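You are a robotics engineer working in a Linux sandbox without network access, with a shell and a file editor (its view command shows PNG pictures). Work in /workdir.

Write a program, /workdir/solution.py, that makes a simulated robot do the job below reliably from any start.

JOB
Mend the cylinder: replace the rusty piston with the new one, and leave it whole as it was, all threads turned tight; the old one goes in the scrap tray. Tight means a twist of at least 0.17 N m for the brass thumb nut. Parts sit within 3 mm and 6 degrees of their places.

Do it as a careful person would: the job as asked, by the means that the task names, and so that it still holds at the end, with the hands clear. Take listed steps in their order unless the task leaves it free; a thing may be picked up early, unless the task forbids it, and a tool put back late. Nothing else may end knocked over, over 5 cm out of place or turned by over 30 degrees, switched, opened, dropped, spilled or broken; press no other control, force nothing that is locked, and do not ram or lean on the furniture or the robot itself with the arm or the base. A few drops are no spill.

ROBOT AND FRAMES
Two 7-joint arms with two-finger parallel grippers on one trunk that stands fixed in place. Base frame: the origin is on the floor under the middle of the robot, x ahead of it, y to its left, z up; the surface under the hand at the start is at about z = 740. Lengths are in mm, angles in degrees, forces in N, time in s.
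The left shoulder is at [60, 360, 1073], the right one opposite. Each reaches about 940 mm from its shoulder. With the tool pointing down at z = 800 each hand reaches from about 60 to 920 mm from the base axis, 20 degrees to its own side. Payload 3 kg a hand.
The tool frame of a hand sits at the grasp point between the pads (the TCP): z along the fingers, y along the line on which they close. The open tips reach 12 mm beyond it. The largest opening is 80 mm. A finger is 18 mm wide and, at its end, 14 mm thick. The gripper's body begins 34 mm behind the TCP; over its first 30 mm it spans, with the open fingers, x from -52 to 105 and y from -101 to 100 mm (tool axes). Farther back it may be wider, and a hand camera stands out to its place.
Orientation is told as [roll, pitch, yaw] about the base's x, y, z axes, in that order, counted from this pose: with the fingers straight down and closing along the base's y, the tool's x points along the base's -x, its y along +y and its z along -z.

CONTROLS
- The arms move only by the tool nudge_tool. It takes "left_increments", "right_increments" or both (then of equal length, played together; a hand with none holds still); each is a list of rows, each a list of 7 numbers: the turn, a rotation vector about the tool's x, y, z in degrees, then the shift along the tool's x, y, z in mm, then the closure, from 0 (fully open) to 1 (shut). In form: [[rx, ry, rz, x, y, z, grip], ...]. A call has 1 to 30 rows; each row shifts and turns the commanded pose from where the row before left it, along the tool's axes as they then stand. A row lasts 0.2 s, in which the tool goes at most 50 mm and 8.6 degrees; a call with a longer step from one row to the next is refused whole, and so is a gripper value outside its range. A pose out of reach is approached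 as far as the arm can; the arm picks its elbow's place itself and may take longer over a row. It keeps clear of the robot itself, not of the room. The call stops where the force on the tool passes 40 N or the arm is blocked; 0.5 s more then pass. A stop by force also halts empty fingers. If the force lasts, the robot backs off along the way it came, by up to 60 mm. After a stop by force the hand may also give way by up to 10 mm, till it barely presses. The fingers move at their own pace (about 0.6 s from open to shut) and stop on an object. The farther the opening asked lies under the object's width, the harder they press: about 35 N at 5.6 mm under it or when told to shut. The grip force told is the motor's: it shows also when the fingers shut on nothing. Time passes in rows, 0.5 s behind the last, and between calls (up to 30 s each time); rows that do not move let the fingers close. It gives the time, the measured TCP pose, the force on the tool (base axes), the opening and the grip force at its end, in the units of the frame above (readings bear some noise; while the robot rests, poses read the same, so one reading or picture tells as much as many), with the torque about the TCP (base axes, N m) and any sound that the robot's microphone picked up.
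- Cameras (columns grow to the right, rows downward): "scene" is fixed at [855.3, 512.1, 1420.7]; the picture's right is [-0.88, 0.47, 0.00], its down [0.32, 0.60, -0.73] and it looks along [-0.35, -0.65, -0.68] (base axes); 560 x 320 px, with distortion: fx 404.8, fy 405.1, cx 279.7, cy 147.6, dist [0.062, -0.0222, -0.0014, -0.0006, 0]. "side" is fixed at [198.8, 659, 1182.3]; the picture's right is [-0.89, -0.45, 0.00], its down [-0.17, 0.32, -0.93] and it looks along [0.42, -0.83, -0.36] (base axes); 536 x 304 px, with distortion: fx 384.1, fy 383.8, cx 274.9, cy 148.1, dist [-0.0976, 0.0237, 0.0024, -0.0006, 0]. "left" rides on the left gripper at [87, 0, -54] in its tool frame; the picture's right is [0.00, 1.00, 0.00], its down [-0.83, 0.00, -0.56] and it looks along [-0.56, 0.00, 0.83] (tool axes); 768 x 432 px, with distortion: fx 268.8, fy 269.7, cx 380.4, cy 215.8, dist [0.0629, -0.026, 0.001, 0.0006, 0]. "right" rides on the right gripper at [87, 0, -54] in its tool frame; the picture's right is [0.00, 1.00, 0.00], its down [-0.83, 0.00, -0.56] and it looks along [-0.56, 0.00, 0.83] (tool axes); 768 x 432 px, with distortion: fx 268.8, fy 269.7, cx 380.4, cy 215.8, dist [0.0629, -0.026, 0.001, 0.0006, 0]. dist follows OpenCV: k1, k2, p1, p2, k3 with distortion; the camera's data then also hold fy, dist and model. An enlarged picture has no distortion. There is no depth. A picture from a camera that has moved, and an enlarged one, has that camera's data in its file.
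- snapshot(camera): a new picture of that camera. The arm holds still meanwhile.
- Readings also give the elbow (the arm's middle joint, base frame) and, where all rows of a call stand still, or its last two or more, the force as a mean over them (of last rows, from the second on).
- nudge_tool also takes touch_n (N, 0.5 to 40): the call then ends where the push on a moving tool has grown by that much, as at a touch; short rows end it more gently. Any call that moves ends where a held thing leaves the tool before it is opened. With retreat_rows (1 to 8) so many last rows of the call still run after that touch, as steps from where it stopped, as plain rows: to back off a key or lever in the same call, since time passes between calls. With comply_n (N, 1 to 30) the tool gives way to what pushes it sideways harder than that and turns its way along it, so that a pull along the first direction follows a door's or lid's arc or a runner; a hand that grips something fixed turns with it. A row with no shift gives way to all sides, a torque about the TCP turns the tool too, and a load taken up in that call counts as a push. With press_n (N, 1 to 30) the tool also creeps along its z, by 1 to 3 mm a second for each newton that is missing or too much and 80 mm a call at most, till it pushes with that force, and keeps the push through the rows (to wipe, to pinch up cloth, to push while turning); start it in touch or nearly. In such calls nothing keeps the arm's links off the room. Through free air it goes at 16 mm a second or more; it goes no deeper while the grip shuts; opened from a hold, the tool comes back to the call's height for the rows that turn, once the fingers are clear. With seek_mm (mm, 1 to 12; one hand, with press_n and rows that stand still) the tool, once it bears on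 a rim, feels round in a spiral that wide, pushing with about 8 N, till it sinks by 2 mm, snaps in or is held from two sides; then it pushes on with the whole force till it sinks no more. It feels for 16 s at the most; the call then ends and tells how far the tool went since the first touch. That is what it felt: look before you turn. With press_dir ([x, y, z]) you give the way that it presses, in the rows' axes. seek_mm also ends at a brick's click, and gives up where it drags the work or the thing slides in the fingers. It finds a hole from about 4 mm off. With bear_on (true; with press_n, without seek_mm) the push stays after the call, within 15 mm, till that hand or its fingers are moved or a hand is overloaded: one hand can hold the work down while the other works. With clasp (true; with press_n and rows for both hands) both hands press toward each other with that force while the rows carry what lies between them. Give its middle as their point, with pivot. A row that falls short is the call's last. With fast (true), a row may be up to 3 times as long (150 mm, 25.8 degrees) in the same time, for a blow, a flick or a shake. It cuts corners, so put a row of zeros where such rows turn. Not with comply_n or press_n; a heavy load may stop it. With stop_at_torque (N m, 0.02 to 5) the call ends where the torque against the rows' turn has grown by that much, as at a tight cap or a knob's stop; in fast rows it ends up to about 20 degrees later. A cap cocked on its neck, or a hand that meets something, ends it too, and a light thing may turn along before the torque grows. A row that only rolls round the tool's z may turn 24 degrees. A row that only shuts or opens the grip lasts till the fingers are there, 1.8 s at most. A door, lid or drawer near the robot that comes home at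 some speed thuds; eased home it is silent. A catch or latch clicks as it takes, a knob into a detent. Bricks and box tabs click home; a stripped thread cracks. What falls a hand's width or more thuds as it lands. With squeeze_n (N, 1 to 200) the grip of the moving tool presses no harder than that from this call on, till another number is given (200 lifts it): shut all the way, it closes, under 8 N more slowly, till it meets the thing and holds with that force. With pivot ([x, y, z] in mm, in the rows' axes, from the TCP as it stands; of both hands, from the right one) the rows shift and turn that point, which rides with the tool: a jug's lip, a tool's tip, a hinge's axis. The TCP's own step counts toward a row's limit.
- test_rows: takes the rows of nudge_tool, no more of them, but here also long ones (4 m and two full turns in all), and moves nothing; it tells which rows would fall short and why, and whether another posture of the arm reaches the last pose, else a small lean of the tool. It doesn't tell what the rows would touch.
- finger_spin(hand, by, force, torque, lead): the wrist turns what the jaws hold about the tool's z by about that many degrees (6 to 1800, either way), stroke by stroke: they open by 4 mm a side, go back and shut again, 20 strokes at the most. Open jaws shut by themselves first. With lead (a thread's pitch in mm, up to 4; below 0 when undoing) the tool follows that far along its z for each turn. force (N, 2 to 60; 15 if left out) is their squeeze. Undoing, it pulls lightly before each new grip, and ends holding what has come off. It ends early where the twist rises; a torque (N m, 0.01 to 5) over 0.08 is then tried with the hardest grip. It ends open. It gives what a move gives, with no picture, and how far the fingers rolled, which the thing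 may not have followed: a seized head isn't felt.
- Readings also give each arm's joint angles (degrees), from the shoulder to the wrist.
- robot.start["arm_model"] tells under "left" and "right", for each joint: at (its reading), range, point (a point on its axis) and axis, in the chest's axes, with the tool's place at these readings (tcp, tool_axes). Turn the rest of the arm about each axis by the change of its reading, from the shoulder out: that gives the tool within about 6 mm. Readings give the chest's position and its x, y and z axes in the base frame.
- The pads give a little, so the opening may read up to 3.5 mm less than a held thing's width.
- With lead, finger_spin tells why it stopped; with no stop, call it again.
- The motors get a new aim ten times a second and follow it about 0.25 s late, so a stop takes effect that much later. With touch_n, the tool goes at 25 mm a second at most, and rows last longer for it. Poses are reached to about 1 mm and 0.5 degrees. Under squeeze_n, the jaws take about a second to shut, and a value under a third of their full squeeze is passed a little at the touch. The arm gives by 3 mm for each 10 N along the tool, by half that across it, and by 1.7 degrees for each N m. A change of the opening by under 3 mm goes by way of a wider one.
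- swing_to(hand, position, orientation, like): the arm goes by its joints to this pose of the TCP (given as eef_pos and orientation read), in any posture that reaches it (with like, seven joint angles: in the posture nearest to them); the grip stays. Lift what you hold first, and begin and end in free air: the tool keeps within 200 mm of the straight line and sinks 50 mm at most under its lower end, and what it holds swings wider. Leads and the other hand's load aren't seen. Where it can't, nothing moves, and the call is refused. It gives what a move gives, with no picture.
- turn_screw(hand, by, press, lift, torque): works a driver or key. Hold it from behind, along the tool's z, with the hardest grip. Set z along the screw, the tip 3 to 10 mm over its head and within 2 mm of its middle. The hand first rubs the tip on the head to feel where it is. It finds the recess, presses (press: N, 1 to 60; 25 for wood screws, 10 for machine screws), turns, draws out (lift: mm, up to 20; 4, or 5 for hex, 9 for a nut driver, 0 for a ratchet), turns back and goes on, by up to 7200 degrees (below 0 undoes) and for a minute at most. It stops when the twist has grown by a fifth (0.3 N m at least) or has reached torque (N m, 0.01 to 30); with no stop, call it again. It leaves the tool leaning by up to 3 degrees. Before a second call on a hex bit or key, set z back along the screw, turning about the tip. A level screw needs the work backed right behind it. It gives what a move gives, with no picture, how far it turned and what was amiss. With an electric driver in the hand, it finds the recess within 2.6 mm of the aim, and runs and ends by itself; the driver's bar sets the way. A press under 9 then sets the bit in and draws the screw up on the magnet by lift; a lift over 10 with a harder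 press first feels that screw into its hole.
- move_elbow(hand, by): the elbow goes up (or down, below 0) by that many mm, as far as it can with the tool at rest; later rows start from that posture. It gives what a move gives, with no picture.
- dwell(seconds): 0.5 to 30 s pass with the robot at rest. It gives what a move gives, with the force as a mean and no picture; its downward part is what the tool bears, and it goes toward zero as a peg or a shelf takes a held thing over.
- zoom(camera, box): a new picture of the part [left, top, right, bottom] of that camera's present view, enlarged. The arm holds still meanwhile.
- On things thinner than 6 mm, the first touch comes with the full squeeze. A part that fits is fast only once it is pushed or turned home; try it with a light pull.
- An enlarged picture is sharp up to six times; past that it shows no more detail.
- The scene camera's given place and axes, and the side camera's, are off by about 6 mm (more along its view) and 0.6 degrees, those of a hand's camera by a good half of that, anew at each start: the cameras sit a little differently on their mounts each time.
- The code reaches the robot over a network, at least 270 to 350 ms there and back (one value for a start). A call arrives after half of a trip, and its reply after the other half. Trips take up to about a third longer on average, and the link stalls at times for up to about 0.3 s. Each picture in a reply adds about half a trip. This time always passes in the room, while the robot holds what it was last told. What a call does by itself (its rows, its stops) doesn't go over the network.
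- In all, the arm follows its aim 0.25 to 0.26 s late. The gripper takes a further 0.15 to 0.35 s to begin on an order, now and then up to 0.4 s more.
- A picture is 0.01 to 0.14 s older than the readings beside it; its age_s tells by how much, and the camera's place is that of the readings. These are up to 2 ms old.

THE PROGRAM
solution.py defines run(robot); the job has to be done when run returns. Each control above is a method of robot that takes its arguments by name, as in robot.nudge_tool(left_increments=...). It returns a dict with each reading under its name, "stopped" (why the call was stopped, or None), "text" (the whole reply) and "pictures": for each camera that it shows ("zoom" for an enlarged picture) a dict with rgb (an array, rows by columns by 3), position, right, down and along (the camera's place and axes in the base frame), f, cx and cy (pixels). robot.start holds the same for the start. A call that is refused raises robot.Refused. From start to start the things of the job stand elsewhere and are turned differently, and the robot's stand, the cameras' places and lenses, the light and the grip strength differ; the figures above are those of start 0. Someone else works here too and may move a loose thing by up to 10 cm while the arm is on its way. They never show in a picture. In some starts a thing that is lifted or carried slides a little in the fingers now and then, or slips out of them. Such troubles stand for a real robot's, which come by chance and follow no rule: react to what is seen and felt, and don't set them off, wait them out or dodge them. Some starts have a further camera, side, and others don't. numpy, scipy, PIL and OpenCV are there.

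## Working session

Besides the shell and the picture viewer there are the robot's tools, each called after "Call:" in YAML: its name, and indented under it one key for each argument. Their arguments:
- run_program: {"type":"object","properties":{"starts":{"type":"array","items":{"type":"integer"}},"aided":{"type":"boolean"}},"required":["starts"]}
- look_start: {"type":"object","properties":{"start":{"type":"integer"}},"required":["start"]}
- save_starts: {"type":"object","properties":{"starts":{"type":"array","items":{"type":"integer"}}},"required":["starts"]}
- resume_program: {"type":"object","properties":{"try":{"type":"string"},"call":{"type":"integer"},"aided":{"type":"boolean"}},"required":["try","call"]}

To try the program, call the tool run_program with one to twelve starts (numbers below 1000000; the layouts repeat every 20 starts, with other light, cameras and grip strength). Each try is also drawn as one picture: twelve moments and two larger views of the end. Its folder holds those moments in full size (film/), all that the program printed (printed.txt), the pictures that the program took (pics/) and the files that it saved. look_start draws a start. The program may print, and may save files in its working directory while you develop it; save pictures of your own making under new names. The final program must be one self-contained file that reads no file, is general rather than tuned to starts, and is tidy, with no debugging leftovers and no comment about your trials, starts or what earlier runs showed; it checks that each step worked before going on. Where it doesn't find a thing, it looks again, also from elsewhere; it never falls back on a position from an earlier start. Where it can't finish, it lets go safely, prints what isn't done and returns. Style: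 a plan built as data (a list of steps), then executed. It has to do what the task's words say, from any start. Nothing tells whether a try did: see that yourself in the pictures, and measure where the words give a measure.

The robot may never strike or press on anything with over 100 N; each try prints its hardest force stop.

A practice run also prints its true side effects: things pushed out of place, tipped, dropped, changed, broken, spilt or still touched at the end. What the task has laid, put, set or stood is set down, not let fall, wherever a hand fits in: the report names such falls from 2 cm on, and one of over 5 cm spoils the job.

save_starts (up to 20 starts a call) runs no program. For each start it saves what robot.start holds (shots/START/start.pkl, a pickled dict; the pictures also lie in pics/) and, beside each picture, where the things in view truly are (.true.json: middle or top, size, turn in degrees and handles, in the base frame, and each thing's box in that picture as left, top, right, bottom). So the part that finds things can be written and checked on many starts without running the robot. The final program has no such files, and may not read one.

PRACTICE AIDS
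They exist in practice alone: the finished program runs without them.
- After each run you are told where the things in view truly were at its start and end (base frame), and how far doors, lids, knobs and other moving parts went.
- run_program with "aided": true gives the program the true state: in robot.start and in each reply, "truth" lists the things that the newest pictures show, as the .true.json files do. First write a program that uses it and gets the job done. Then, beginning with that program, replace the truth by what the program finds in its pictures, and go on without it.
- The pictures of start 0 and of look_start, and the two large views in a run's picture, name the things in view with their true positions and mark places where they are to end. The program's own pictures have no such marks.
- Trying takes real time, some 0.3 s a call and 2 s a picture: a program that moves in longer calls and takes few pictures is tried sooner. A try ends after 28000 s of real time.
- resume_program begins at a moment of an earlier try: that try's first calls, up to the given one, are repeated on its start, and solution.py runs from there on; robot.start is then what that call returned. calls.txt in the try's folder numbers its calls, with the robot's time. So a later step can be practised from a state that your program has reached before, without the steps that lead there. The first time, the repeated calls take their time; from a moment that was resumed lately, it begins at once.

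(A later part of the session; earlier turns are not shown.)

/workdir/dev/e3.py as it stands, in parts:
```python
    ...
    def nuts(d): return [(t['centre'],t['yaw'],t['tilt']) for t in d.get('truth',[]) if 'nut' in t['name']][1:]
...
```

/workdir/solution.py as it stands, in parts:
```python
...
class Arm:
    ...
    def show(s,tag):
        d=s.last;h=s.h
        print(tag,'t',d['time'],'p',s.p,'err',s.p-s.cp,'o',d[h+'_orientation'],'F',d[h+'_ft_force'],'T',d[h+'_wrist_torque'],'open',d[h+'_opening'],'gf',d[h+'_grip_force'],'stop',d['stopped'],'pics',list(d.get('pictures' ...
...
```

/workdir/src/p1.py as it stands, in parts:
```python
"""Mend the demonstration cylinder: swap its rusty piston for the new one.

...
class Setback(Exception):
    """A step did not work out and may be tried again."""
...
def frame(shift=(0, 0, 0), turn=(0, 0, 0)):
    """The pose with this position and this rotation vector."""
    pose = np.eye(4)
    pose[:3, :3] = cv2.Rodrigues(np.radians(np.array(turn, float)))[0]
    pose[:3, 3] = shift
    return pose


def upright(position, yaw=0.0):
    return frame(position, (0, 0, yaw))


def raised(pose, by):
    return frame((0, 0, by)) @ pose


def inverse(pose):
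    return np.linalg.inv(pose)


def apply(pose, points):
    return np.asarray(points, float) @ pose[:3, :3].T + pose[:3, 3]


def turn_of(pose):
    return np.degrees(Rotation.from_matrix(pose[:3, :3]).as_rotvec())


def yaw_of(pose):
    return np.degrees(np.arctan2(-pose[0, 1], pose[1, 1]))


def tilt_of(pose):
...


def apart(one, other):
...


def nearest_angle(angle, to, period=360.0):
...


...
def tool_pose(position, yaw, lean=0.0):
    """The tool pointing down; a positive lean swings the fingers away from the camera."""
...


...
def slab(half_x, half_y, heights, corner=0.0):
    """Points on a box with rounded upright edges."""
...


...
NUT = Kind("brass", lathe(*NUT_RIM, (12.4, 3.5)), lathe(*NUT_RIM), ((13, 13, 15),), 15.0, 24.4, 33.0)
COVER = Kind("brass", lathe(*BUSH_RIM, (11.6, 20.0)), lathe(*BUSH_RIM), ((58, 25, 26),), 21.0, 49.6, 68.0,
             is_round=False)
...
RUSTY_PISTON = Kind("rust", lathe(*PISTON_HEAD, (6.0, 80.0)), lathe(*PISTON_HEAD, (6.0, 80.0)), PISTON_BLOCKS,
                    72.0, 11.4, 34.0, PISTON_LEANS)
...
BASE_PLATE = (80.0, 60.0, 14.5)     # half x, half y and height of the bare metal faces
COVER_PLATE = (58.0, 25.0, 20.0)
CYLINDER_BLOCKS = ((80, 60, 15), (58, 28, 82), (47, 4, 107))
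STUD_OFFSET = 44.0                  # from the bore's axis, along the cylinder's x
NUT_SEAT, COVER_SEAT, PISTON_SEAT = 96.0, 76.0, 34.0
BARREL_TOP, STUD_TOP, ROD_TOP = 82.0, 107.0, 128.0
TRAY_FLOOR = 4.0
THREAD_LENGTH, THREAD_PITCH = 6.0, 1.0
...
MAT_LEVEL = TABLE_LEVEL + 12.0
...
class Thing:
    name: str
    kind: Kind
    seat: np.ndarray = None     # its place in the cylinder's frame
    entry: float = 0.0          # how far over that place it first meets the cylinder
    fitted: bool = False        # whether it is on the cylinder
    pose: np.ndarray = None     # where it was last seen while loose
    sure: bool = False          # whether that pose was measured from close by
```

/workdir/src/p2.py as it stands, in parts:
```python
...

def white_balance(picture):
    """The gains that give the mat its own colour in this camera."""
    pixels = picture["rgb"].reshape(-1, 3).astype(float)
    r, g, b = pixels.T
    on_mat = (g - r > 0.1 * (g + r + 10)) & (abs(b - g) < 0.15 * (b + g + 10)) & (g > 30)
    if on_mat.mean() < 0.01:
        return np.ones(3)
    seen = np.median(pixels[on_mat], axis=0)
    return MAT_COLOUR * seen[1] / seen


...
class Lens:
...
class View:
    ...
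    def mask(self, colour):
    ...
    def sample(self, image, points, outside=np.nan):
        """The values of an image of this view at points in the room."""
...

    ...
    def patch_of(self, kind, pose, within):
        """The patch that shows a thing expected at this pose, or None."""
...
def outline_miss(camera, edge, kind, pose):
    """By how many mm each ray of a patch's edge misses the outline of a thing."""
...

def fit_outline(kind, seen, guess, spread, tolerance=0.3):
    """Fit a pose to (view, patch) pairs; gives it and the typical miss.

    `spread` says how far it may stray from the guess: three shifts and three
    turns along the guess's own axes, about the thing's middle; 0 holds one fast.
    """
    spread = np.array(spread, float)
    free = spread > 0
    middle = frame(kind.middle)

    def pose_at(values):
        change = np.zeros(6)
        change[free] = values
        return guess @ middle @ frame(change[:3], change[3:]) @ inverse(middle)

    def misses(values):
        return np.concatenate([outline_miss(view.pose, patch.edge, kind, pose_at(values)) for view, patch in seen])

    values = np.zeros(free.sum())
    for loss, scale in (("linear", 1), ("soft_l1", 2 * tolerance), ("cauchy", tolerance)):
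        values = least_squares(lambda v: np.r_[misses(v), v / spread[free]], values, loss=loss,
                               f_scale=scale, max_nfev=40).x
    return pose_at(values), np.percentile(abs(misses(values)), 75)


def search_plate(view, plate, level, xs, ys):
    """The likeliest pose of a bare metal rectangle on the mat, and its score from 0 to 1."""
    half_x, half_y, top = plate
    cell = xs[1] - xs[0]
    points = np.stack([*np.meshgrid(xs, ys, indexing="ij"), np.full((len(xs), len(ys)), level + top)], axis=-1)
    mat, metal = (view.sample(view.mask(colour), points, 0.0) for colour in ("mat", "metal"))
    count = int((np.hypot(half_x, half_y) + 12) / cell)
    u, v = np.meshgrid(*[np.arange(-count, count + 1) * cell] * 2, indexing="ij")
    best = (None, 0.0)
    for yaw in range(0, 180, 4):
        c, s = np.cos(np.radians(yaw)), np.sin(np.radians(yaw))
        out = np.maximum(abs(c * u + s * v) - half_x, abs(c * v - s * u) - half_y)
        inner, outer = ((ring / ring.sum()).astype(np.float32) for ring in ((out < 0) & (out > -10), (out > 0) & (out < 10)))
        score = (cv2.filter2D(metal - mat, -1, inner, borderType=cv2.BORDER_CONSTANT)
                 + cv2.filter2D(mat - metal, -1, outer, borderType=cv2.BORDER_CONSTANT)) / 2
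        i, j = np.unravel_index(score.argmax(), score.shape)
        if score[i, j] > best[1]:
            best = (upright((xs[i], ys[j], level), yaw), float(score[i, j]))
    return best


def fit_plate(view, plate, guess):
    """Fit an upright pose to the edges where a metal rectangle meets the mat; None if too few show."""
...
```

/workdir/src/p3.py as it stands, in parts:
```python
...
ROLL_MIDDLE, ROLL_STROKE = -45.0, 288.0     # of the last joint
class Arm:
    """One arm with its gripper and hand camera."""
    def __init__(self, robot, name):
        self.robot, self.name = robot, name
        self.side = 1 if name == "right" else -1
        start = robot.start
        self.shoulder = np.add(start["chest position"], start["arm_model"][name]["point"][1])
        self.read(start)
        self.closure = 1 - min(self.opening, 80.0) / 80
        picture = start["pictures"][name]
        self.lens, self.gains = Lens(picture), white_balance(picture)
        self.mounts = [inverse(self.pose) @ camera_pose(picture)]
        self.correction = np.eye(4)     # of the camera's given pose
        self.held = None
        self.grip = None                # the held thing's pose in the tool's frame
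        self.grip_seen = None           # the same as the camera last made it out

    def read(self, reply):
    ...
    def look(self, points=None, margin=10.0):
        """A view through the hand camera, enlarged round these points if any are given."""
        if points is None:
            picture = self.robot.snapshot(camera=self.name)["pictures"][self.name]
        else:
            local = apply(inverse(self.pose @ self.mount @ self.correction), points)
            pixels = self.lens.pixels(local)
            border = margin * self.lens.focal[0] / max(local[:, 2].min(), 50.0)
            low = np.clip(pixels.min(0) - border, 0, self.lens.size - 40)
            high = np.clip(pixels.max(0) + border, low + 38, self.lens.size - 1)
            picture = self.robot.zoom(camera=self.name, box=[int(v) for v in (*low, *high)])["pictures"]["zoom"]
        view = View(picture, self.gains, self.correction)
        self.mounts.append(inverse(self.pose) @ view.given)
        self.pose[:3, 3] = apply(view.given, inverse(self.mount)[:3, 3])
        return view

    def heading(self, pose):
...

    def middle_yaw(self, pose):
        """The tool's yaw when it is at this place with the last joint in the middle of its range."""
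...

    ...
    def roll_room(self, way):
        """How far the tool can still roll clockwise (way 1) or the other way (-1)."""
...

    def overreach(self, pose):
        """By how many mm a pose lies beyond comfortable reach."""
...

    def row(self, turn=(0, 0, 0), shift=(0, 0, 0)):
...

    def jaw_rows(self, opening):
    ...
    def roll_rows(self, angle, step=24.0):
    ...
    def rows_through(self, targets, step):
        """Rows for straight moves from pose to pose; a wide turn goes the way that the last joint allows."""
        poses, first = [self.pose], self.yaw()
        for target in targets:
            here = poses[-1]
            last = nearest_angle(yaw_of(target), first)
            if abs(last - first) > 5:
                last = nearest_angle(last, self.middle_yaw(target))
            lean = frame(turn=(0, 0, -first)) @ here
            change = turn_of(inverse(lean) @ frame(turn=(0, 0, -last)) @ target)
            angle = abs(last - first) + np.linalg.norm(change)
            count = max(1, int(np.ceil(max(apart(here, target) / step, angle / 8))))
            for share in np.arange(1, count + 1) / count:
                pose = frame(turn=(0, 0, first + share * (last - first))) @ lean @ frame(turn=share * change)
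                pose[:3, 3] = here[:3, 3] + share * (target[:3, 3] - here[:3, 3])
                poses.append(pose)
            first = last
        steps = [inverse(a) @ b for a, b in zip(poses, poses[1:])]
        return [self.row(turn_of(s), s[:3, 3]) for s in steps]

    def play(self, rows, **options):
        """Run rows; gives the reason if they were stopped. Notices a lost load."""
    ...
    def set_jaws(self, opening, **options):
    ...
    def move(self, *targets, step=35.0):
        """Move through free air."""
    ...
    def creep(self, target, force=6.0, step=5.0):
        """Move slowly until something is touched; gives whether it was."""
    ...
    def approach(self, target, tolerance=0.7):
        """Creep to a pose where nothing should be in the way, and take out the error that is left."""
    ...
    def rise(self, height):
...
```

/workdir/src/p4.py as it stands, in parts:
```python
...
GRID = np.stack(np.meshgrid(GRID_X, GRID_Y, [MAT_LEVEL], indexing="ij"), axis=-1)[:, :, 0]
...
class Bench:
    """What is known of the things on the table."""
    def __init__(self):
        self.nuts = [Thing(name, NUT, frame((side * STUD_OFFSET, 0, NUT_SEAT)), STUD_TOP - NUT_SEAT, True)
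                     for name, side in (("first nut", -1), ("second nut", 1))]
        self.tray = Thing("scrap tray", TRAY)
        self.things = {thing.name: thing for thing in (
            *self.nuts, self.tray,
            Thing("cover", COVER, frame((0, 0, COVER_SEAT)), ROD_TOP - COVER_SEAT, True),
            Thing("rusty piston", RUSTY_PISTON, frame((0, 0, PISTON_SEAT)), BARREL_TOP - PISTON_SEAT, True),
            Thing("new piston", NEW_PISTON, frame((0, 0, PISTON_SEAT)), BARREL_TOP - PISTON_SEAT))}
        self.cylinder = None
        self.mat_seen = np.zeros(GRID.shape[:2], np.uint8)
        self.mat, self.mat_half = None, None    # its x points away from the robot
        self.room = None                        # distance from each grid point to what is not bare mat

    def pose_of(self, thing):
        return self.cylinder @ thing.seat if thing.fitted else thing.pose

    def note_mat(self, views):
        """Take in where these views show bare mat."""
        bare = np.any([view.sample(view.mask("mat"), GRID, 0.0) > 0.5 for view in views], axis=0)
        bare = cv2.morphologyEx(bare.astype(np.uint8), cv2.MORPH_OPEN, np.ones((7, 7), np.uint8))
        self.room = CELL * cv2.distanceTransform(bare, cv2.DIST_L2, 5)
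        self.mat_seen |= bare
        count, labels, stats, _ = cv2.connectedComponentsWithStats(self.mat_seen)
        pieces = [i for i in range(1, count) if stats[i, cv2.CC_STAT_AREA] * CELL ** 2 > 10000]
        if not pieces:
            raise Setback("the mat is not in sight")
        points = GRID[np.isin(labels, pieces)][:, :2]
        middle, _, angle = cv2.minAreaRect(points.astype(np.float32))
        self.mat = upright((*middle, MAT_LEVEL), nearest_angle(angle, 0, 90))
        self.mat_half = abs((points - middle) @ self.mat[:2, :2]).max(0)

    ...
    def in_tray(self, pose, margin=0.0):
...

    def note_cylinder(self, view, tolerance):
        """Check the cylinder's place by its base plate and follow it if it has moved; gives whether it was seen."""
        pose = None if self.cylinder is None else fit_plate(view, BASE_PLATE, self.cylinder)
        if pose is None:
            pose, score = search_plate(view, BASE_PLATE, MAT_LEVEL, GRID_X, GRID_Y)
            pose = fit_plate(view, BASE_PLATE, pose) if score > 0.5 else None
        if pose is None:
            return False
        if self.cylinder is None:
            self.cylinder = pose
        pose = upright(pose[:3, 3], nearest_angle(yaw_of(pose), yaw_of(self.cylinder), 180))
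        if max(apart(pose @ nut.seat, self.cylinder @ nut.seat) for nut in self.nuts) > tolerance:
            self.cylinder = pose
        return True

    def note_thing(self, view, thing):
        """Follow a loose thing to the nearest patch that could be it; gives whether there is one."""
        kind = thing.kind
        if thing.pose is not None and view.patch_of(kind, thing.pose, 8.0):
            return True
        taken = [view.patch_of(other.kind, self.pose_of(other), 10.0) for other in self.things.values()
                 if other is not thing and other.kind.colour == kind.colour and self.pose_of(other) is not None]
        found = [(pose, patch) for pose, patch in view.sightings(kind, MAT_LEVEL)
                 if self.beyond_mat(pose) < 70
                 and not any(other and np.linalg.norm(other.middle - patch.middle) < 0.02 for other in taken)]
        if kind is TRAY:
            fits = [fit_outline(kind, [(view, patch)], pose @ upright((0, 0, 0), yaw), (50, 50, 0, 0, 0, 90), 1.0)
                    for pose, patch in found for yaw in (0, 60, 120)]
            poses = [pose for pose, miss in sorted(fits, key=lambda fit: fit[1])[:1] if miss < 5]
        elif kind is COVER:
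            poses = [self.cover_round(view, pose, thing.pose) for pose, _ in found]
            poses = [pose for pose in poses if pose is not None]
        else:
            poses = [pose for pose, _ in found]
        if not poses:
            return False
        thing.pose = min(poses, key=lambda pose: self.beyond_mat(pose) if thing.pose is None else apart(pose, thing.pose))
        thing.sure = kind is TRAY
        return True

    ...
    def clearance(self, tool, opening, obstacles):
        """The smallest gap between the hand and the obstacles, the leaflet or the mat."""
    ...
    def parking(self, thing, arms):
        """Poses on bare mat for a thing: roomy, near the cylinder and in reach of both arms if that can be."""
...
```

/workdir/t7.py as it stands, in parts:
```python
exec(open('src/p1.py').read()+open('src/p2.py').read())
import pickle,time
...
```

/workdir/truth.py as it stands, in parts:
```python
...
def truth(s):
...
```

```bash
cd /workdir; python3 - <<'E'
s=open('src/p1.py').read()
s=s.replace('''    fitted: bool = False        # whether it is on the cylinder
''','''    fitted: bool = False        # whether it is on the cylinder
    backed_off: float = 0.0     # how far up its thread it is
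''')
open('src/p1.py','w').write(s)
s=open('src/p2.py').read()
s=s.replace('''def fit_outline(kind, seen, guess, spread, tolerance=0.3):''','''def fit_outline(kind, seen, guess, spread, tolerance=0.3, pivot=None):''')
s=s.replace('''turns along the guess's own axes, about the thing's middle; 0 holds one fast.''','''turns along the guess's own axes, about the pivot or the thing's middle; 0 holds one fast.''')
s=s.replace('''    middle = frame(kind.middle)

    def pose_at''','''    middle = frame(kind.middle if pivot is None else pivot)

    def pose_at''')
s=s.replace('''def search_plate(''','''def fit_camera(seen, cylinder):
    """Fit a camera's mounting error and the cylinder's pose to (view, patch, nut) sightings; also gives the miss."""
    def unpack(values):
        return frame(values[:3], values[3:6]), cylinder @ upright((*values[6:8], 0), values[8])

    def misses(values):
        correction, pose = unpack(values)
        return np.concatenate([outline_miss(view.given @ correction, patch.edge, NUT, pose @ nut.seat)
                               for view, patch, nut in seen])

    values, spread = np.zeros(9), np.array([6, 6, 6, 0.6, 0.6, 0.6, 12, 12, 3])
    for loss, scale in (("linear", 1), ("soft_l1", 0.3), ("cauchy", 0.15)):
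        values = least_squares(lambda v: np.r_[misses(v), 0.5 * v / spread], values, loss=loss,
                               f_scale=scale, max_nfev=30).x
    return (*unpack(values), np.percentile(abs(misses(values)), 75))


def crossing(seen):
    """The point nearest to the rays through the middles of (view, patch) pairs."""
    matrix, vector = np.zeros((3, 3)), np.zeros(3)
    for view, patch in seen:
        ray = view.pose[:3, :3] @ [*patch.middle, 1.0]
        across = np.eye(3) - np.outer(ray, ray) / (ray @ ray)
        matrix, vector = matrix + across, vector + across @ view.pose[:3, 3]
    return np.linalg.solve(matrix, vector)


def search_plate(''')
s=s.replace('''def white_balance(picture):
    """The gains that give the mat its own colour in this camera."""''','''def white_balance(picture, otherwise):
    """The gains that give the mat its own colour in this camera."""''').replace('''    if on_mat.mean() < 0.01:
        return np.ones(3)''','''    if on_mat.mean() < 0.05:
        return otherwise''')
open('src/p2.py','w').write(s)
s=open('src/p3.py').read()
s=s.replace("white_balance(picture)\n","white_balance(picture, np.ones(3))\n")
s=s.replace('''            picture = self.robot.snapshot(camera=self.name)["pictures"][self.name]
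''','''            picture = self.robot.snapshot(camera=self.name)["pictures"][self.name]
            self.gains = white_balance(picture, self.gains)
''')
s=s.replace('''        self.read(start)
''','''        self.rest = tool_pose((350, -480 * self.side, 1100), 0)
        self.read(start)
''')
s=s.replace('''            first = last
''','''            poses += poses[-1:] * (target is not targets[-1])
            first = last
''')
open('src/p3.py','w').write(s)
s=open('src/p4.py').read()
s=s.replace("return self.cylinder @ thing.seat if thing.fitted else thing.pose","return raised(self.cylinder @ thing.seat, thing.backed_off) if thing.fitted else thing.pose")
s=s.replace('''    def note_mat(self, views):
        """Take in where these views show bare mat."""
        bare = np.any([view.sample(view.mask("mat"), GRID, 0.0) > 0.5 for view in views], axis=0)
''','''    def note_mat(self, view):
        """Take in where a view shows bare mat."""
        bare = view.sample(view.mask("mat"), GRID, 0.0) > 0.5
''')
s=s.replace('''    def note_cylinder(self''','''    def take_in(self, view, held):
        """Bring everything up to date from a wide view; gives the loose things that it shows."""
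        self.note_mat(view)
        self.note_cylinder(view, 4.0)
        if self.cylinder is None:
            return []
        return [thing for thing in self.things.values()
                if not thing.fitted and thing is not held and self.note_thing(view, thing)]

    def note_cylinder(self''')
open('src/p4.py','w').write(s)
E
cat > src/p5.py <<'E'
# ---------------------------------------------------------------- the work

HOVER = 55.0                # over a thing, for a last look at it
OVERVIEW_HEIGHT = 1010.0
LOOKOUTS = ((420, 0, 1100), (420, 260, 1080), (420, -260, 1080), (560, 120, 1030), (560, -140, 1030), (300, 0, 1100))
CALIBRATION_VIEWS = ((0, 1010), (-65, 915), (0, 910), (65, 915))    # turn and height of the tool
TURNING_SQUEEZE, FULL_SQUEEZE = 25.0, 200.0
SNUG_TWIST, TIGHT_TWIST = 0.15, 0.25
MOST_STROKES = 16


class Job:
    """The skills. Each starts from whatever state things are in, so it can be tried again."""

    def __init__(self, robot):
        self.arms = {name: Arm(robot, name) for name in ("left", "right")}
        self.arm = None     # the one at work; the other rests out of its way
        self.bench = Bench()

    # ---- getting about

    def use(self, arm):
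        for other in self.arms.values():
            if other is not arm and apart(other.pose, other.rest) > 20:
                other.move(raised(other.pose, max(0, OVERVIEW_HEIGHT - other.pose[2, 3])), other.rest)
        self.arm = arm

    def nearest_arm(self, pose):
        return min(self.arms.values(), key=lambda arm: arm.overreach(tool_pose(pose[:3, 3], 0)) - 60 * (arm is self.arm))

    def free_height(self, pose):
        arm = self.arm
        load = arm.pose[2, 3] - apply(arm.pose @ arm.grip, [(0, 0, 0)])[0, 2] if arm.held else 0.0
        return self.bench.free_height(pose, load)

    def travel(self, target):
        """Go up, across over everything, and down to a pose."""
        ends = (self.arm.pose, target)
        height = max(map(self.free_height, ends))
        here, there = (raised(pose, max(0, height - pose[2, 3])) for pose in ends)
        self.arm.move(*[here][:apart(here, ends[0]) > 2], *[there][:apart(there, target) > 2], target)

    def viewpoint(self, point, turn, height):
        """A tool pose from which the camera looks at a point, or the nearest one in reach."""
        arm = self.arm
        tool = tool_pose((0, 0, height), arm.heading(frame(point)) + turn)
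        camera = tool @ arm.mount
        aim = camera[:3, 3] + camera[:3, 2] * (point[2] - camera[2, 3]) / camera[2, 2]
        tool[:2, 3] = (point - aim)[:2]
        tool[2, 3] = max(height, self.free_height(tool))
        while arm.overreach(tool) > 0:
            tool[:2, 3] += 0.01 * (arm.shoulder - tool[:3, 3])[:2]
        return tool

    # ---- looking

    def look_round(self, wanted):
        """Look from one place after another until the cylinder and these things have been seen."""
        missing = set(wanted)
        for position in LOOKOUTS:
            tool = tool_pose(position, 0)
            if not (self.arm and self.arm.held):
                self.use(self.nearest_arm(tool))
            self.arm.rise(OVERVIEW_HEIGHT)
            self.arm.move(tool)
            try:
                missing -= set(self.bench.take_in(self.arm.look(), self.arm.held))
            except Setback:
                continue
            if not missing and self.bench.cylinder is not None:
                return
        raise Setback("cannot find " + (", ".join(f"the {thing.name}" for thing in missing) or "the cylinder"))

    def overview(self):
        """Look over the whole mat; gives the loose things in sight."""
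        self.travel(self.viewpoint(self.bench.cylinder[:3, 3], 0, OVERVIEW_HEIGHT))
        return self.bench.take_in(self.arm.look(), self.arm.held)

    def locate(self, thing):
        """From just over a thing's place, make sure that it is there and measure it."""
        bench, kind = self.bench, thing.kind
        before = bench.pose_of(thing)
        if thing.fitted:
            return self.locate_cylinder()
        outline = slab(*COVER_PLATE[:2], COVER_PLATE[2:]) if kind is COVER else kind.hull
        view = self.arm.look(apply(before, outline), 18.0)
        patch = view.patch_of(kind, before, 12.0)
        pose, miss = fit_outline(kind, [(view, patch)], before, (20, 20, 0, 0, 0, 0)) if patch else (None, np.inf)
        if miss < 0.7 and kind is COVER:
            plate = fit_plate(view, COVER_PLATE, pose)
            pose = None if plate is None else upright(pose[:3, 3], yaw_of(plate))
        if miss >= 0.7 or pose is None:
            thing.sure = False
            raise Setback(f"the {thing.name} is not as it was last seen")
        thing.pose = pose

    def locate_cylinder(self):
        bench, before = self.bench, self.bench.cylinder
        view = self.arm.look(apply(before, slab(*BASE_PLATE[:2], BASE_PLATE[2:])), 14.0)
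        if not bench.note_cylinder(view, 1.0) or apart(before, bench.cylinder) > 10:
            self.overview()
            raise Setback("the cylinder is not where it was last seen")

    def examine(self, thing):
        """Measure from three sides how a loose thing stands or lies."""
        kind, seen = thing.kind, []
        self.use(self.nearest_arm(thing.pose))
        middle = apply(thing.pose, kind.middle)
        for turn in (-40, 0, 40):
            self.travel(self.viewpoint(middle, turn, 0 + 915))
            view = self.arm.look(middle + slab(25, 25, (-25, 25)), 25.0)
            patch = view.patch_of(kind, upright(middle - kind.middle), 45.0)
            seen += [(view, patch)] * (patch is not None)
        if len(seen) < 2:
            raise Setback(f"the {thing.name} cannot be made out")
        guess = upright(crossing(seen) - kind.middle, yaw_of(thing.pose))
        pose, miss = fit_outline(kind, seen, guess, (20, 20, 20, 0, 0, 0))
        if miss > 0.6:
            pose, miss = fit_tumbled(kind, seen, guess)
        if miss > 1.5:
            raise Setback(f"the {thing.name} cannot be made out")
        if tilt_of(pose) < 5 and abs(pose[2, 3] - MAT_LEVEL) < 2.5:
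            pose = upright((*pose[:2, 3], MAT_LEVEL), yaw_of(pose))
        thing.pose, thing.sure = pose, True

    def see_grip(self):
        """The held thing's pose in the tool's frame, as the camera makes it out."""
        arm, kind = self.arm, self.arm.held.kind
        view = arm.look(apply(arm.pose @ arm.grip_seen, kind.hull), 16.0)
        tool = view.given @ inverse(arm.mount)
        patch = view.patch_of(kind, tool @ arm.grip_seen, 30.0)
        if patch is None:
            view = arm.look()
            patch = view.patch_of(kind, tool @ arm.grip_seen, 90.0)
        if patch is None:
            raise Setback(f"the {arm.held.name} does not show in the fingers")
        pose, _ = fit_outline(kind, [(view, patch)], tool @ arm.grip_seen, (2, 0.5, 5, 0, 5, 0), 0.15,
                              pivot=inverse(arm.grip_seen)[:3, 3])
        return inverse(tool) @ pose

    def check_grip(self):
        """Allow for it if the held thing has slid in the fingers."""
        arm = self.arm
        if arm.held.kind is RUSTY_PISTON:
            return
        seen = self.see_grip()
        slide = inverse(arm.grip_seen) @ seen
        shift, turn = np.linalg.norm(slide[:3, 3]), np.linalg.norm(turn_of(slide))
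        if shift > 0.5 or turn > 1.5:
            arm.grip, arm.grip_seen = arm.grip @ slide, seen
        if shift > 8 or turn > 8:
            raise Setback(f"the {arm.held.name} slid in the fingers")

    # ---- choosing hand, grip and place

    def goals(self, thing, place):
        bench = self.bench
        if place == "cylinder":
            return [bench.cylinder @ thing.seat]
        if place == "tray":
            return [raised(bench.tray.pose, TRAY_FLOOR)]
        return bench.parking(thing, self.arms.values())

    def best_tool(self, arm, thing, grip, poses, place, wound=False):
        """The cost of the best tool pose that holds a thing at one of these poses, and that tool pose."""
        obstacles = self.bench.obstacles(thing, place == "cylinder")
        any_yaw = thing.kind.is_round or place == "mat"
        best = (np.inf, None)
        for rank, pose in enumerate(poses):
            plain = pose @ inverse(grip)
            easy = arm.middle_yaw(plain) + ROLL_STROKE / 2 if wound else arm.heading(plain)
            for turn in (easy - yaw_of(plain) + np.arange(-180, 180, 20) if any_yaw else [0]):
                tool = pose @ frame(turn=(0, 0, turn)) @ inverse(grip)
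                yaw = nearest_angle(yaw_of(tool), arm.middle_yaw(tool))
                cost = 0.05 * rank + abs(yaw - easy) / 120
                if cost >= best[0] or abs(yaw - arm.middle_yaw(tool)) > ROLL_STROKE / 2 + 6:
                    continue
                if max(arm.overreach(tool), arm.overreach(raised(tool, 2 * HOVER))) > 0:
                    continue
                room = self.bench.clearance(tool, thing.kind.opening, obstacles)
                if room > 3:
                    best = min(best, (cost + max(0, 25 - room) / 10, tool), key=lambda option: option[0])
        return best

    def best_grip(self, thing, place):
        """The arm, grip and tool pose with which a thing is best taken to a place; None if no hand can."""
        kind, options = thing.kind, []
        goals = self.goals(thing, place)
        for arm, lean, yaw in product(self.arms.values(), kind.leans, (0,) if kind.is_round else (0, 180)):
            grip = inverse(tool_pose((0, 0, kind.grip_height), yaw, lean))
            taking, tool = self.best_tool(arm, thing, grip, [self.bench.pose_of(thing)],
                                          "cylinder" if thing.fitted else "as it lies")
            if tool is not None:
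                cost = taking + self.best_tool(arm, thing, grip, goals, place)[0] + abs(lean) / 12
                options.append((cost + 0.5 * (arm is not self.arm) + max(0, arm.overreach(tool) + 50) / 40,
                                arm, grip, tool))
        cost, *choice = min(options, key=lambda option: option[0], default=(np.inf,))
        return choice if np.isfinite(cost) else None

    # ---- handling

    def reach_for(self, thing, arm, tool):
        """Bring the open jaws round a thing."""
        self.use(arm)
        before = self.bench.pose_of(thing)
        if abs(arm.opening - thing.kind.opening) > 1.5:
            arm.set_jaws(thing.kind.opening)
        self.travel(raised(tool, HOVER))
        self.locate(thing)
        arm.approach(self.bench.pose_of(thing) @ inverse(before) @ tool)

    def take(self, thing, place):
        """Get a thing into a hand that can bring it to a place."""
        if self.arm.held is thing:
            return
        if thing not in self.overview() and not thing.fitted:
            self.look_round([thing])
        if not thing.fitted and not thing.sure:
            self.examine(thing)
        if not thing.fitted and tilt_of(thing.pose) > 8:
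            self.stand_up(thing)
        choice = self.best_grip(thing, place)
        if choice is None and place != "mat":
            self.take(thing, "mat")
            self.set_down("mat")
            choice = self.best_grip(thing, place)
        if choice is None:
            raise Setback(f"no hand can bring the {thing.name} to the {place}")
        arm, grip, tool = choice
        self.reach_for(thing, arm, tool)
        if thing.fitted and thing.kind is NUT:
            self.unscrew(thing)
        else:
            arm.set_jaws(0, squeeze_n=FULL_SQUEEZE)
            self.check_width(thing)
            grip = self.centred(grip, thing)
        thing.pose = arm.pose @ grip
        arm.held, arm.grip, arm.grip_seen = thing, grip, grip
        if thing.kind is not RUSTY_PISTON:
            arm.grip_seen = self.see_grip()
        self.lift_out(thing)

    def centred(self, grip, thing):
        """A planned grip, corrected for where the hand really was; the pads centre the thing between them."""
        grip = grip.copy()
        grip[[0, 2], 3] = (inverse(self.arm.pose) @ self.bench.pose_of(thing))[[0, 2], 3]
        return grip

    def check_width(self, thing):
        if abs(self.arm.opening - thing.kind.width) > 2.5:
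            thing.sure = False
            raise Setback(f"the fingers missed the {thing.name}")

    def lift_out(self, thing):
        arm = self.arm
        clear = thing.entry + 6 - thing.backed_off if thing.fitted else 6.0
        thing.fitted, thing.backed_off = False, 0.0
        if arm.creep(raised(arm.pose, clear), 9.0, 3.0):
            arm.play([arm.row()])
            thing.fitted = clear > 6
            self.release()
            raise Setback(f"the {thing.name} does not come away")

    def release(self):
        arm = self.arm
        thing, arm.held = arm.held, None
        thing.pose = arm.pose @ arm.grip
        arm.set_jaws(thing.kind.opening)

    def carry(self, place, height):
        """Bring the held thing over a place; gives the pose that it is to have there."""
        arm, thing = self.arm, self.arm.held
        _, tool = self.best_tool(arm, thing, arm.grip, self.goals(thing, place), place,
                                 wound=thing.kind is NUT and place == "cylinder")
        if tool is None:
            raise Setback(f"the {arm.name} hand cannot bring the {thing.name} to the {place}")
        self.travel(raised(tool, height - (tool @ arm.grip)[2, 3]))
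        return tool @ arm.grip

    def set_down(self, place):
        """Stand the held thing on the mat or in the tray."""
        arm, thing, bench = self.arm, self.arm.held, self.bench
        goal = self.carry(place, MAT_LEVEL + HOVER)
        if place == "tray" and not (bench.note_thing(arm.look(), bench.tray) and bench.in_tray(goal, 40)):
            self.overview()
            raise Setback("the tray is not where it was last seen")
        self.check_grip()
        tool = goal @ inverse(arm.grip)
        touched = arm.creep(raised(tool, 6), 4.0, 4.0) or arm.creep(raised(tool, -8), 3.0, 1.5)
        if not touched or arm.pose[2, 3] - tool[2, 3] > (22 if place == "tray" else 5):
            raise Setback(f"the {thing.name} did not touch down where it should")
        self.release()
        thing.pose, thing.sure = upright((*thing.pose[:2, 3], goal[2, 3]), yaw_of(thing.pose)), True
        arm.rise(arm.pose[2, 3] + HOVER)

    def insert(self):
        """Lower the held thing into its place on the cylinder; a nut comes to rest on the start of its thread."""
        arm, thing, bench = self.arm, self.arm.held, self.bench
        seat = inverse(bench.cylinder) @ self.carry("cylinder", MAT_LEVEL + ROD_TOP + 18)
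        self.locate_cylinder()
        self.check_grip()
        rest = THREAD_LENGTH if thing.kind is NUT else 0.0
        tool = bench.cylinder @ seat @ inverse(arm.grip)
        arm.approach(raised(tool, thing.entry + 4), 0.5)
        for attempt in range(3):
            if attempt:
                arm.play([arm.row()] * 3, press_n=8.0, seek_mm=4.0, press_dir=list(-arm.pose[2, :3]))
            else:
                arm.creep(raised(arm.pose, tool[2, 3] + rest - 4 - arm.pose[2, 3]), 5.0, 1.5)
            if arm.pose[2, 3] < tool[2, 3] + rest + 2.5:
                break
        else:
            arm.rise(tool[2, 3] + thing.entry + 10)
            raise Setback(f"the {thing.name} does not go into its place")
        thing.fitted, thing.backed_off, arm.held = True, rest, None

    # ---- turning a nut

    def wind_up(self, nut, way, sink=0.0):
        """Open the jaws, roll back for a new stroke and centre on the nut."""
        arm = self.arm
        arm.play([arm.row(shift=(0, 0, sink))][:sink != 0] + arm.jaw_rows(NUT.opening)
                 + arm.roll_rows(-way * arm.roll_room(-way)))
        arm.approach(tool_pose(apply(self.bench.pose_of(nut), (0, 0, NUT.grip_height)), yaw_of(arm.pose)), 0.8)

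    def unscrew(self, nut):
        """Turn a nut back, stroke by stroke, until a light pull shows that it is free."""
        arm = self.arm
        for stroke in range(MOST_STROKES):
            self.wind_up(nut, -1, 2.0 if stroke else 0.0)
            angle = arm.roll_room(-1)
            arm.play(arm.jaw_rows(0) + arm.roll_rows(-angle) + [arm.row(shift=(0, 0, -2.8))] + [arm.row()] * 3,
                     squeeze_n=TURNING_SQUEEZE)
            self.check_width(nut)
            nut.backed_off = min(THREAD_LENGTH, nut.backed_off + THREAD_PITCH * angle / 360)
            if arm.force[2] > -2:
                arm.play([arm.row(shift=(0, 0, -1.5))] + [arm.row()] * 3)
                if arm.force[2] > -2:
                    return
        raise Setback(f"the {nut.name} does not come off")

    def screw_down(self, nut, gripped):
        """Turn a nut down, stroke by stroke, until it is snug."""
        arm = self.arm
        for stroke in range(MOST_STROKES):
            if stroke or not gripped:
                self.wind_up(nut, 1)
            angle = arm.roll_room(1)
            stopped = arm.play(arm.jaw_rows(0) + [arm.row(shift=(0, 0, 1.0))] + arm.roll_rows(angle),
                               squeeze_n=TURNING_SQUEEZE, stop_at_torque=SNUG_TWIST)
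            self.check_width(nut)
            nut.backed_off = max(0.0, nut.backed_off - THREAD_PITCH * angle / 360)
            if stopped:
                break
        arm.set_jaws(NUT.opening)
        arm.rise(arm.pose[2, 3] + HOVER)

    def measure_height(self, nut):
        """Measure from over a nut how far up its thread it is."""
        before = self.bench.pose_of(nut)
        view = self.arm.look(apply(before, NUT.hull), 14.0)
        patch = view.patch_of(NUT, before, 10.0)
        if patch is None:
            nut.fitted, nut.pose, nut.sure = False, before, False
            raise Setback(f"the {nut.name} is not on its stud")
        pose, _ = fit_outline(NUT, [(view, patch)], before, (0.03, 0.03, 10, 0, 0, 0))
        nut.backed_off += pose[2, 3] - before[2, 3]

    def reach_for_fitted(self, nut):
        arm = self.nearest_arm(self.bench.pose_of(nut))
        top = frame(apply(self.bench.pose_of(nut), (0, 0, NUT.grip_height)))
        self.reach_for(nut, arm, tool_pose(top[:3, 3], arm.heading(top)))

    def stand_up(self, thing):
        raise Setback(f"the {thing.name} has fallen over")

    # ---- the steps

    def survey(self):
        self.look_round([self.bench.tray, self.bench.things["new piston"]])

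    def calibrate(self, name):
        """Find how a hand's camera really sits, and the cylinder's exact place, from views of the two nuts."""
        arm, bench, seen = self.arms[name], self.bench, []
        self.use(arm)
        for turn, height in CALIBRATION_VIEWS:
            self.travel(self.viewpoint(apply(bench.cylinder, (0, 0, NUT_SEAT + 10)), turn, height))
            view = arm.look(np.concatenate([apply(bench.pose_of(nut), NUT.hull) for nut in bench.nuts]), 20.0)
            patches = [(view.patch_of(NUT, bench.pose_of(nut), 18.0), nut) for nut in bench.nuts]
            seen += [(view, patch, nut) for patch, nut in patches if patch]
            if len(seen) >= 2:
                correction, cylinder, miss = fit_camera(seen, bench.cylinder)
                arm.correction, bench.cylinder = correction, cylinder
        if len(seen) < 6 or miss > 0.4:
            arm.correction = np.eye(4)
            self.overview()
            raise Setback(f"the {name} camera's views of the nuts do not agree")

    def set_aside(self, name):
        thing = self.bench.things[name]
        self.take(thing, "mat")
        self.set_down("mat")
        self.locate(thing)

    def scrap(self, name):
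        bench, thing = self.bench, self.bench.things[name]
        self.take(thing, "tray")
        self.set_down("tray")
        if self.arm.look(apply(thing.pose, thing.kind.hull), 30.0).patch_of(thing.kind, thing.pose, 20.0) is None:
            thing.sure = False
            raise Setback(f"the {name} does not show in the tray")

    def fit(self, name):
        thing = self.bench.things[name]
        self.take(thing, "cylinder")
        self.insert()
        self.arm.set_jaws(thing.kind.opening)
        self.arm.rise(self.free_height(self.arm.pose))

    def screw_on(self, name):
        nut = self.bench.things[name]
        gripped = not nut.fitted
        if gripped:
            self.take(nut, "cylinder")
            self.insert()
        else:
            self.reach_for_fitted(nut)
        self.screw_down(nut, gripped)
        self.measure_height(nut)
        if nut.backed_off > 1.5:
            raise Setback(f"the {name} stopped short of the cover")
        nut.backed_off = 0.0

    def tighten(self, name):
        nut = self.bench.things[name]
        self.reach_for_fitted(nut)
        arm = self.arm
        arm.set_jaws(0, squeeze_n=FULL_SQUEEZE)
        self.check_width(nut)
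        stopped = arm.play(arm.roll_rows(60, 2.0), stop_at_torque=TIGHT_TWIST)
        arm.set_jaws(NUT.opening)
        arm.rise(arm.pose[2, 3] + HOVER)
        if not stopped:
            raise Setback(f"the {name} is not tight yet")

    def stand_clear(self):
        self.use(None)

    def recover(self):
        """After a setback: open fingers that hold nothing loose, and get up out of the way."""
        arm = self.arm
        if arm is None or self.bench.mat is None:
            return
        if not arm.held and arm.closure > 0.99:
            arm.set_jaws(min(80.0, arm.opening + 9))
        arm.rise(self.free_height(arm.pose))

    def give_up(self):
        """Put down whatever is held and take the hands away."""
        for action in (self.recover, lambda: self.arm and self.arm.held and self.set_down("mat"), self.stand_clear):
            try:
                action()
            except Exception as trouble:
                print(f"While stopping: {trouble}")


@dataclass(frozen=True)
class Step:
    words: str
    skill: callable
    subjects: tuple = ()


PLAN = [
    Step("find the cylinder, the new piston and the tray", Job.survey),
    Step("calibrate the left camera", Job.calibrate, ("left",)),
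    Step("calibrate the right camera", Job.calibrate, ("right",)),
    Step("take off the first nut", Job.set_aside, ("first nut",)),
    Step("take off the second nut", Job.set_aside, ("second nut",)),
    Step("take off the cover", Job.set_aside, ("cover",)),
    Step("put the rusty piston in the tray", Job.scrap, ("rusty piston",)),
    Step("fit the new piston", Job.fit, ("new piston",)),
    Step("fit the cover", Job.fit, ("cover",)),
    Step("screw on the first nut", Job.screw_on, ("first nut",)),
    Step("screw on the second nut", Job.screw_on, ("second nut",)),
    Step("tighten the first nut", Job.tighten, ("first nut",)),
    Step("tighten the second nut", Job.tighten, ("second nut",)),
    Step("take the hands away", Job.stand_clear),
]
ATTEMPTS = 6


def carry_out(job, step, refused):
    """Try a step until it works; gives whether it did."""
    for attempt in range(ATTEMPTS):
        try:
            if attempt:
                job.recover()
            step.skill(job, *step.subjects)
            return True
        except (Setback, refused) as setback:
            print(f"Setback while trying to {step.words}: {setback}.")
    return False


def run(robot):
    job = Job(robot)
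    for index, step in enumerate(PLAN):
        if not carry_out(job, step, robot.Refused):
            job.give_up()
            print("Not done: " + "; ".join(later.words for later in PLAN[index:]) + ".")
            return
    print("The cylinder is mended.")
E
python3 - <<'E'
s=open('/workdir/src/p2.py').read()
s=s.replace('''def fit_camera(''','''def fit_tumbled(kind, seen, guess):
    """The best fit of a round thing that may lie any way round, and its miss."""
    middle = frame(kind.middle)
    guesses = [guess @ middle @ frame(turn=(0, 0, yaw)) @ frame(turn=(0, tilt, 0)) @ inverse(middle)
               for yaw in range(0, 360, 60) for tilt in (40, 85)]
    return min((fit_outline(kind, seen, guess, (20, 20, 20, 60, 60, 0)) for guess in guesses), key=lambda fit: fit[1])


def fit_camera(''')
open('/workdir/src/p2.py','w').write(s)
E
cat > dev/harness.py <<'E'


# ================================================================ development harness (not part of the final program)
import pickle as _pk, base64 as _b64, zlib as _zl, traceback as _tb
np.set_printoptions(precision=2, suppress=True, linewidth=200)
_OPT = {}


def _p(pose):
    return "None" if pose is None else f"{pose[:3, 3]} yaw {yaw_of(pose):.2f} tilt {min(tilt_of(pose), 999):.1f}"


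class _Spy:
    def __init__(self, robot, count):
        self._r, self.count, self.start, self.Refused = robot, count, robot.start, robot.Refused
        self.truth, self.pics = {}, []

    def __getattr__(self, name):
        def call(**k):
            self.count += 1
            d = getattr(self._r, name)(**k)
            hand = next((h for h in ("left", "right") if f"{h}_increments" in k), None)
            if hand:
                o = {a: b for a, b in k.items() if "incr" not in a}
                g = lambda key: d.get(f"{hand}_{key}")
                print(f"  #{self.count} t{d['time']} {hand[0]} n{len(k[hand + '_increments'])} {o or ''} p{g('eef_pos')} o{g('orientation')} "
                      f"F{g('mean force') or g('ft_force')} Tz{g('wrist_torque')[2]} op{g('opening')} j7 {g('joint angles')[6]}"
                      + (f" STOP {d['stopped'][:150]}" if d["stopped"] else ""))
                if "seek_mm" in k or _OPT.get("text"):
                    print("     TEXT", d["text"][:500].replace("\n", " | "))
            else:
                print(f"  #{self.count} {name} {k}")
                for pic in d.get("pictures", {}).values():
                    self.pics.append((self.count, k.get("camera"), pic))
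            for t in d.get("truth") or []:
                if "centre" in t:
                    key = (t["name"], tuple(t["centre"]), t["tilt"], t["yaw"])
                    if not hand and key not in self.truth:
                        self.truth[key] = 1
                        print("     TRUTH", *key)
            return d
        return call


def _dump(job):
    b = job.bench
    return dict(arm=job.arm and job.arm.name,
                arms={n: {**{k: v for k, v in a.__dict__.items() if k not in ("robot", "lens", "held")},
                          "lens": a.lens.__dict__, "held": a.held and a.held.name} for n, a in job.arms.items()},
                things={n: {k: v for k, v in t.__dict__.items() if k in ("fitted", "backed_off", "pose", "sure")} for n, t in b.things.items()},
                bench={k: v for k, v in b.__dict__.items() if k not in ("things", "nuts", "tray")})


def _load(state, robot):
    job = Job.__new__(Job)
    job.bench, job.arms = Bench(), {}
    job.bench.__dict__.update(state["bench"])
    for n, t in state["things"].items():
        job.bench.things[n].__dict__.update(t)
    for n, d in state["arms"].items():
        a = job.arms[n] = Arm.__new__(Arm)
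        a.__dict__.update(d)
        a.lens = Lens.__new__(Lens)
        a.lens.__dict__.update(d["lens"])
        a.robot, a.held = robot, d["held"] and job.bench.things[d["held"]]
    job.arm = state["arm"] and job.arms[state["arm"]]
    return job


def _trace(owner, name, show):
    inner = owner[name] if isinstance(owner, dict) else getattr(owner, name)

    def outer(*a, **k):
        r = inner(*a, **k)
        print(f"     {name}:", show(r, *a))
        return r
    owner.__setitem__(name, outer) if isinstance(owner, dict) else setattr(owner, name, outer)


_trace(globals(), "fit_camera", lambda r, seen, c: f"n{len(seen)} {r[0][:3, 3]} {turn_of(r[0])} cyl {_p(r[1])} miss {r[2]:.2f}")
_trace(globals(), "fit_plate", lambda r, v, pl, g: f"{pl[0]} {_p(r)}" + ("" if r is None else f" d {r[:2, 3] - g[:2, 3]} {yaw_of(r) - yaw_of(g):.2f}"))
_trace(globals(), "fit_outline", lambda r, kind, seen, g, *a: f"{kind.colour} n{len(seen)} {_p(r[0])} miss {r[1]:.2f} d {r[0][:3, 3] - g[:3, 3]}")
_trace(Job, "see_grip", lambda r, job: f"{r[:3, 3]} vs grip {job.arm.grip[:3, 3]} turn {turn_of(inverse(job.arm.grip) @ r)}")
_trace(Job, "best_grip", lambda r, job, t, pl: r and f"{t.name} -> {pl}: {r[0].name} {_p(r[2])}")
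_trace(Job, "carry", lambda r, job, *a: _p(r))


def run(robot):
    first, count = 0, 0
    if "state" in _OPT:
        first, count, state = _pk.loads(_zl.decompress(_b64.b64decode(_OPT["state"])))
    spy = _Spy(robot, count)
    job = _load(state, spy) if "state" in _OPT else Job(spy)
    try:
        if "before" in _OPT:
            _OPT["before"](job)
        for index, step in list(enumerate(PLAN))[first:_OPT.get("until")]:
            if index in _OPT.get("skip", ()):
                continue
            print(f"STEP {index} at call {spy.count}: {step.words}")
            _pk.dump((index, spy.count, _dump(job)), open(f"state_{index}.pkl", "wb"))
            if not carry_out(job, step, robot.Refused):
                job.give_up()
                print("Not done from", step.words)
                return
        _pk.dump((index + 1, spy.count, _dump(job)), open(f"state_{index + 1}.pkl", "wb"))
        if "after" in _OPT:
            _OPT["after"](job)
        print("FINISHED at call", spy.count)
    except Exception:
        print(_tb.format_exc())
    finally:
        _pk.dump(spy.pics, open("pics.pkl", "wb"))
E
cat > build.py <<'E'
"""python3 build.py [final] [from=RUN:STEP] [until=N] [extra=dev/x.py] [skip=1,2]"""
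import sys,glob,pickle,base64,zlib
a=dict((x.split('=')+[1])[:2] for x in sys.argv[1:])
s=''.join(open(f).read() for f in sorted(glob.glob('src/p*.py')))
if 'final' not in a:
    s+=open('dev/harness.py').read()
    if 'from' in a:
        r,i=a['from'].split(':'); f=glob.glob(f'runs/{r}*/state_{i}.pkl')[0]; raw=open(f,'rb').read()
        s+=f'_OPT["state"]={base64.b64encode(zlib.compress(raw))!r}\n'; print(f,'call',pickle.loads(raw)[1])
    if 'until' in a: s+=f'_OPT["until"]={a["until"]}\n'
    if 'skip' in a: s+=f'_OPT["skip"]=[{a["skip"]}]\n'
    if 'extra' in a: s+=open(a['extra']).read()
compile(s,'solution.py','exec'); open('solution.py','w').write(s); print(len(s.splitlines()),'lines')
E
python3 build.py; python3 -m pyflakes solution.py 2>&1 | head
```

```text
1352 lines
python3.13: No module named pyflakes
```

Call:
run_program:
  starts: [0]
  aided: true

```text
start 0: the program ran to its end; ended at 6 s after 3 calls; force stops 0; side effects: none; picture: runs/008_start0/film.png
truly, at the start (base frame, mm): demonstration cylinder middle [517.0, 32.0, 805.0], turned -100.0 degrees; new piston middle [601.0, 180.0, 799.0], turned 34.0 degrees; cylinder cover middle [517.0, 32.0, 841.0], turned -100.0 degrees; brass thumb nut middle [525.0, 75.0, 855.0], turned -100.0 degrees; brass thumb nut middle [510.0, -11.0, 855.0], turned -100.0 degrees; rusty piston middle [517.0, 32.0, 833.0], turned -100.0 degrees; scrap tray top [628.0, -216.0, 756.0], turned 93.0 degrees; scrap tray middle [628.0, -216.0, 767.0], turned -87.0 degrees; cylinder service board middle [555.0, 31.0, 746.0], turned -87.0 degrees
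truly, at the end (base frame, mm): demonstration cylinder middle [517.0, 32.0, 805.0], turned -100.0 degrees; new piston middle [601.0, 180.0, 799.0], turned 34.0 degrees; cylinder cover middle [517.0, 32.0, 841.0], turned -100.0 degrees; brass thumb nut middle [525.0, 75.0, 855.0], turned -100.0 degrees; brass thumb nut middle [510.0, -11.0, 855.0], turned -100.0 degrees; rusty piston middle [517.0, 32.0, 833.0], turned -100.0 degrees; scrap tray top [628.0, -216.0, 756.0], turned 93.0 degrees; cylinder service board middle [555.0, 31.0, 746.0], turned -87.0 degrees
STEP 0 at call 0: find the cylinder, the new piston and the tray
  #1 t3.0 r n11  p[349.9, -480.6, 1101.9] o[0.2, -0.2, 0.1] F[0.3, -0.3, 0.5] Tz-0.02 op79.9 j7 -13.5
  #2 t5.1 l n6  p[419.7, 0.0, 1100.1] o[0.1, 0.0, 0.0] F[0.2, 0.5, 0.2] Tz0.0 op79.9 j7 42.7
  #3 snapshot {'camera': 'left'}
     TRUTH demonstration cylinder (517.0, 32.0, 805.0) 0 -100.0
     TRUTH new piston (601.0, 180.0, 799.0) 0 34.0
     TRUTH cylinder cover (517.0, 32.0, 841.0) 0 -100.0
     TRUTH brass thumb nut (525.0, 75.0, 855.0) 0 -100.0
     TRUTH brass thumb nut (510.0, -11.0, 855.0) 0 -100.0
     TRUTH rusty piston (517.0, 32.0, 833.0) 0 -100.0
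     TRUTH cylinder service board (555.0, 31.0, 746.0) 0 -87.0
     fit_plate: 80.0 [514.9   30.78 752.  ] yaw 79.83 tilt 0.0 d [-1.1   0.78] -0.17
     fit_outline: red n1 [ 598.11 -199.64  752.  ] yaw 2.87 tilt 0.0 miss 27.77 d [-21.1  20.1   0. ]
     fit_outline: red n1 [ 618.91 -213.75  752.  ] yaw 92.40 tilt 0.0 miss 4.38 d [-0.3  6.   0. ]
     fit_outline: red n1 [ 618.91 -213.75  752.  ] yaw 92.40 tilt 0.0 miss 4.38 d [-0.3  6.   0. ]
STEP 1 at call 3: calibrate the left camera
Traceback (most recent call last):
  File "solution.py", line 1341, in run
    if not carry_out(job, step, robot.Refused):
           ~~~~~~~~~^^^^^^^^^^^^^^^^^^^^^^^^^^
  File "solution.py", line 1225, in carry_out
    step.skill(job, *step.subjects)
    ~~~~~~~~~~^^^^^^^^^^^^^^^^^^^^^
  File "solution.py", line 1113, in calibrate
    self.travel(self.viewpoint(apply(bench.cylinder, (0, 0, NUT_SEAT + 10)), turn, height))
    ~~~~~~~~~~~^^^^^^^^^^^^^^^^^^^^^^^^^^^^^^^^^^^^^^^^^^^^^^^^^^^^^^^^^^^^^^^^^^^^^^^^^^^^
  File "solution.py", line 767, in travel
    self.arm.move(*[here][:apart(here, ends[0]) > 2], *[there][:apart(there, target) > 2], target)
                   ~~~~~~^^^^^^^^^^^^^^^^^^^^^^^^^^^
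TypeError: slice indices must be integers or None or have an __index__ method
```

```bash
cd /workdir; python3 - <<'E'
s=open('src/p5.py').read()
s=s.replace('''        ends = (self.arm.pose, target)
        height = max(map(self.free_height, ends))
        here, there = (raised(pose, max(0, height - pose[2, 3])) for pose in ends)
        self.arm.move(*[here][:apart(here, ends[0]) > 2], *[there][:apart(there, target) > 2], target)
''','''        ends = (self.arm.pose, target)
        height = max(map(self.free_height, ends))
        self.arm.move(*[raised(pose, height - pose[2, 3]) for pose in ends if pose[2, 3] < height - 2], target)
''')
s=s.replace("[arm.row(shift=(0, 0, sink))][:sink != 0] + arm","[arm.row(shift=(0, 0, sink))] + arm").replace("0 + 915","915")
open('src/p5.py','w').write(s)
s=open('src/p4.py').read()
s=s.replace("[:1] if miss < 5]","[:1] if miss < 8]")
open('src/p4.py','w').write(s)
E
python3 build.py
```

```text
1351 lines
```

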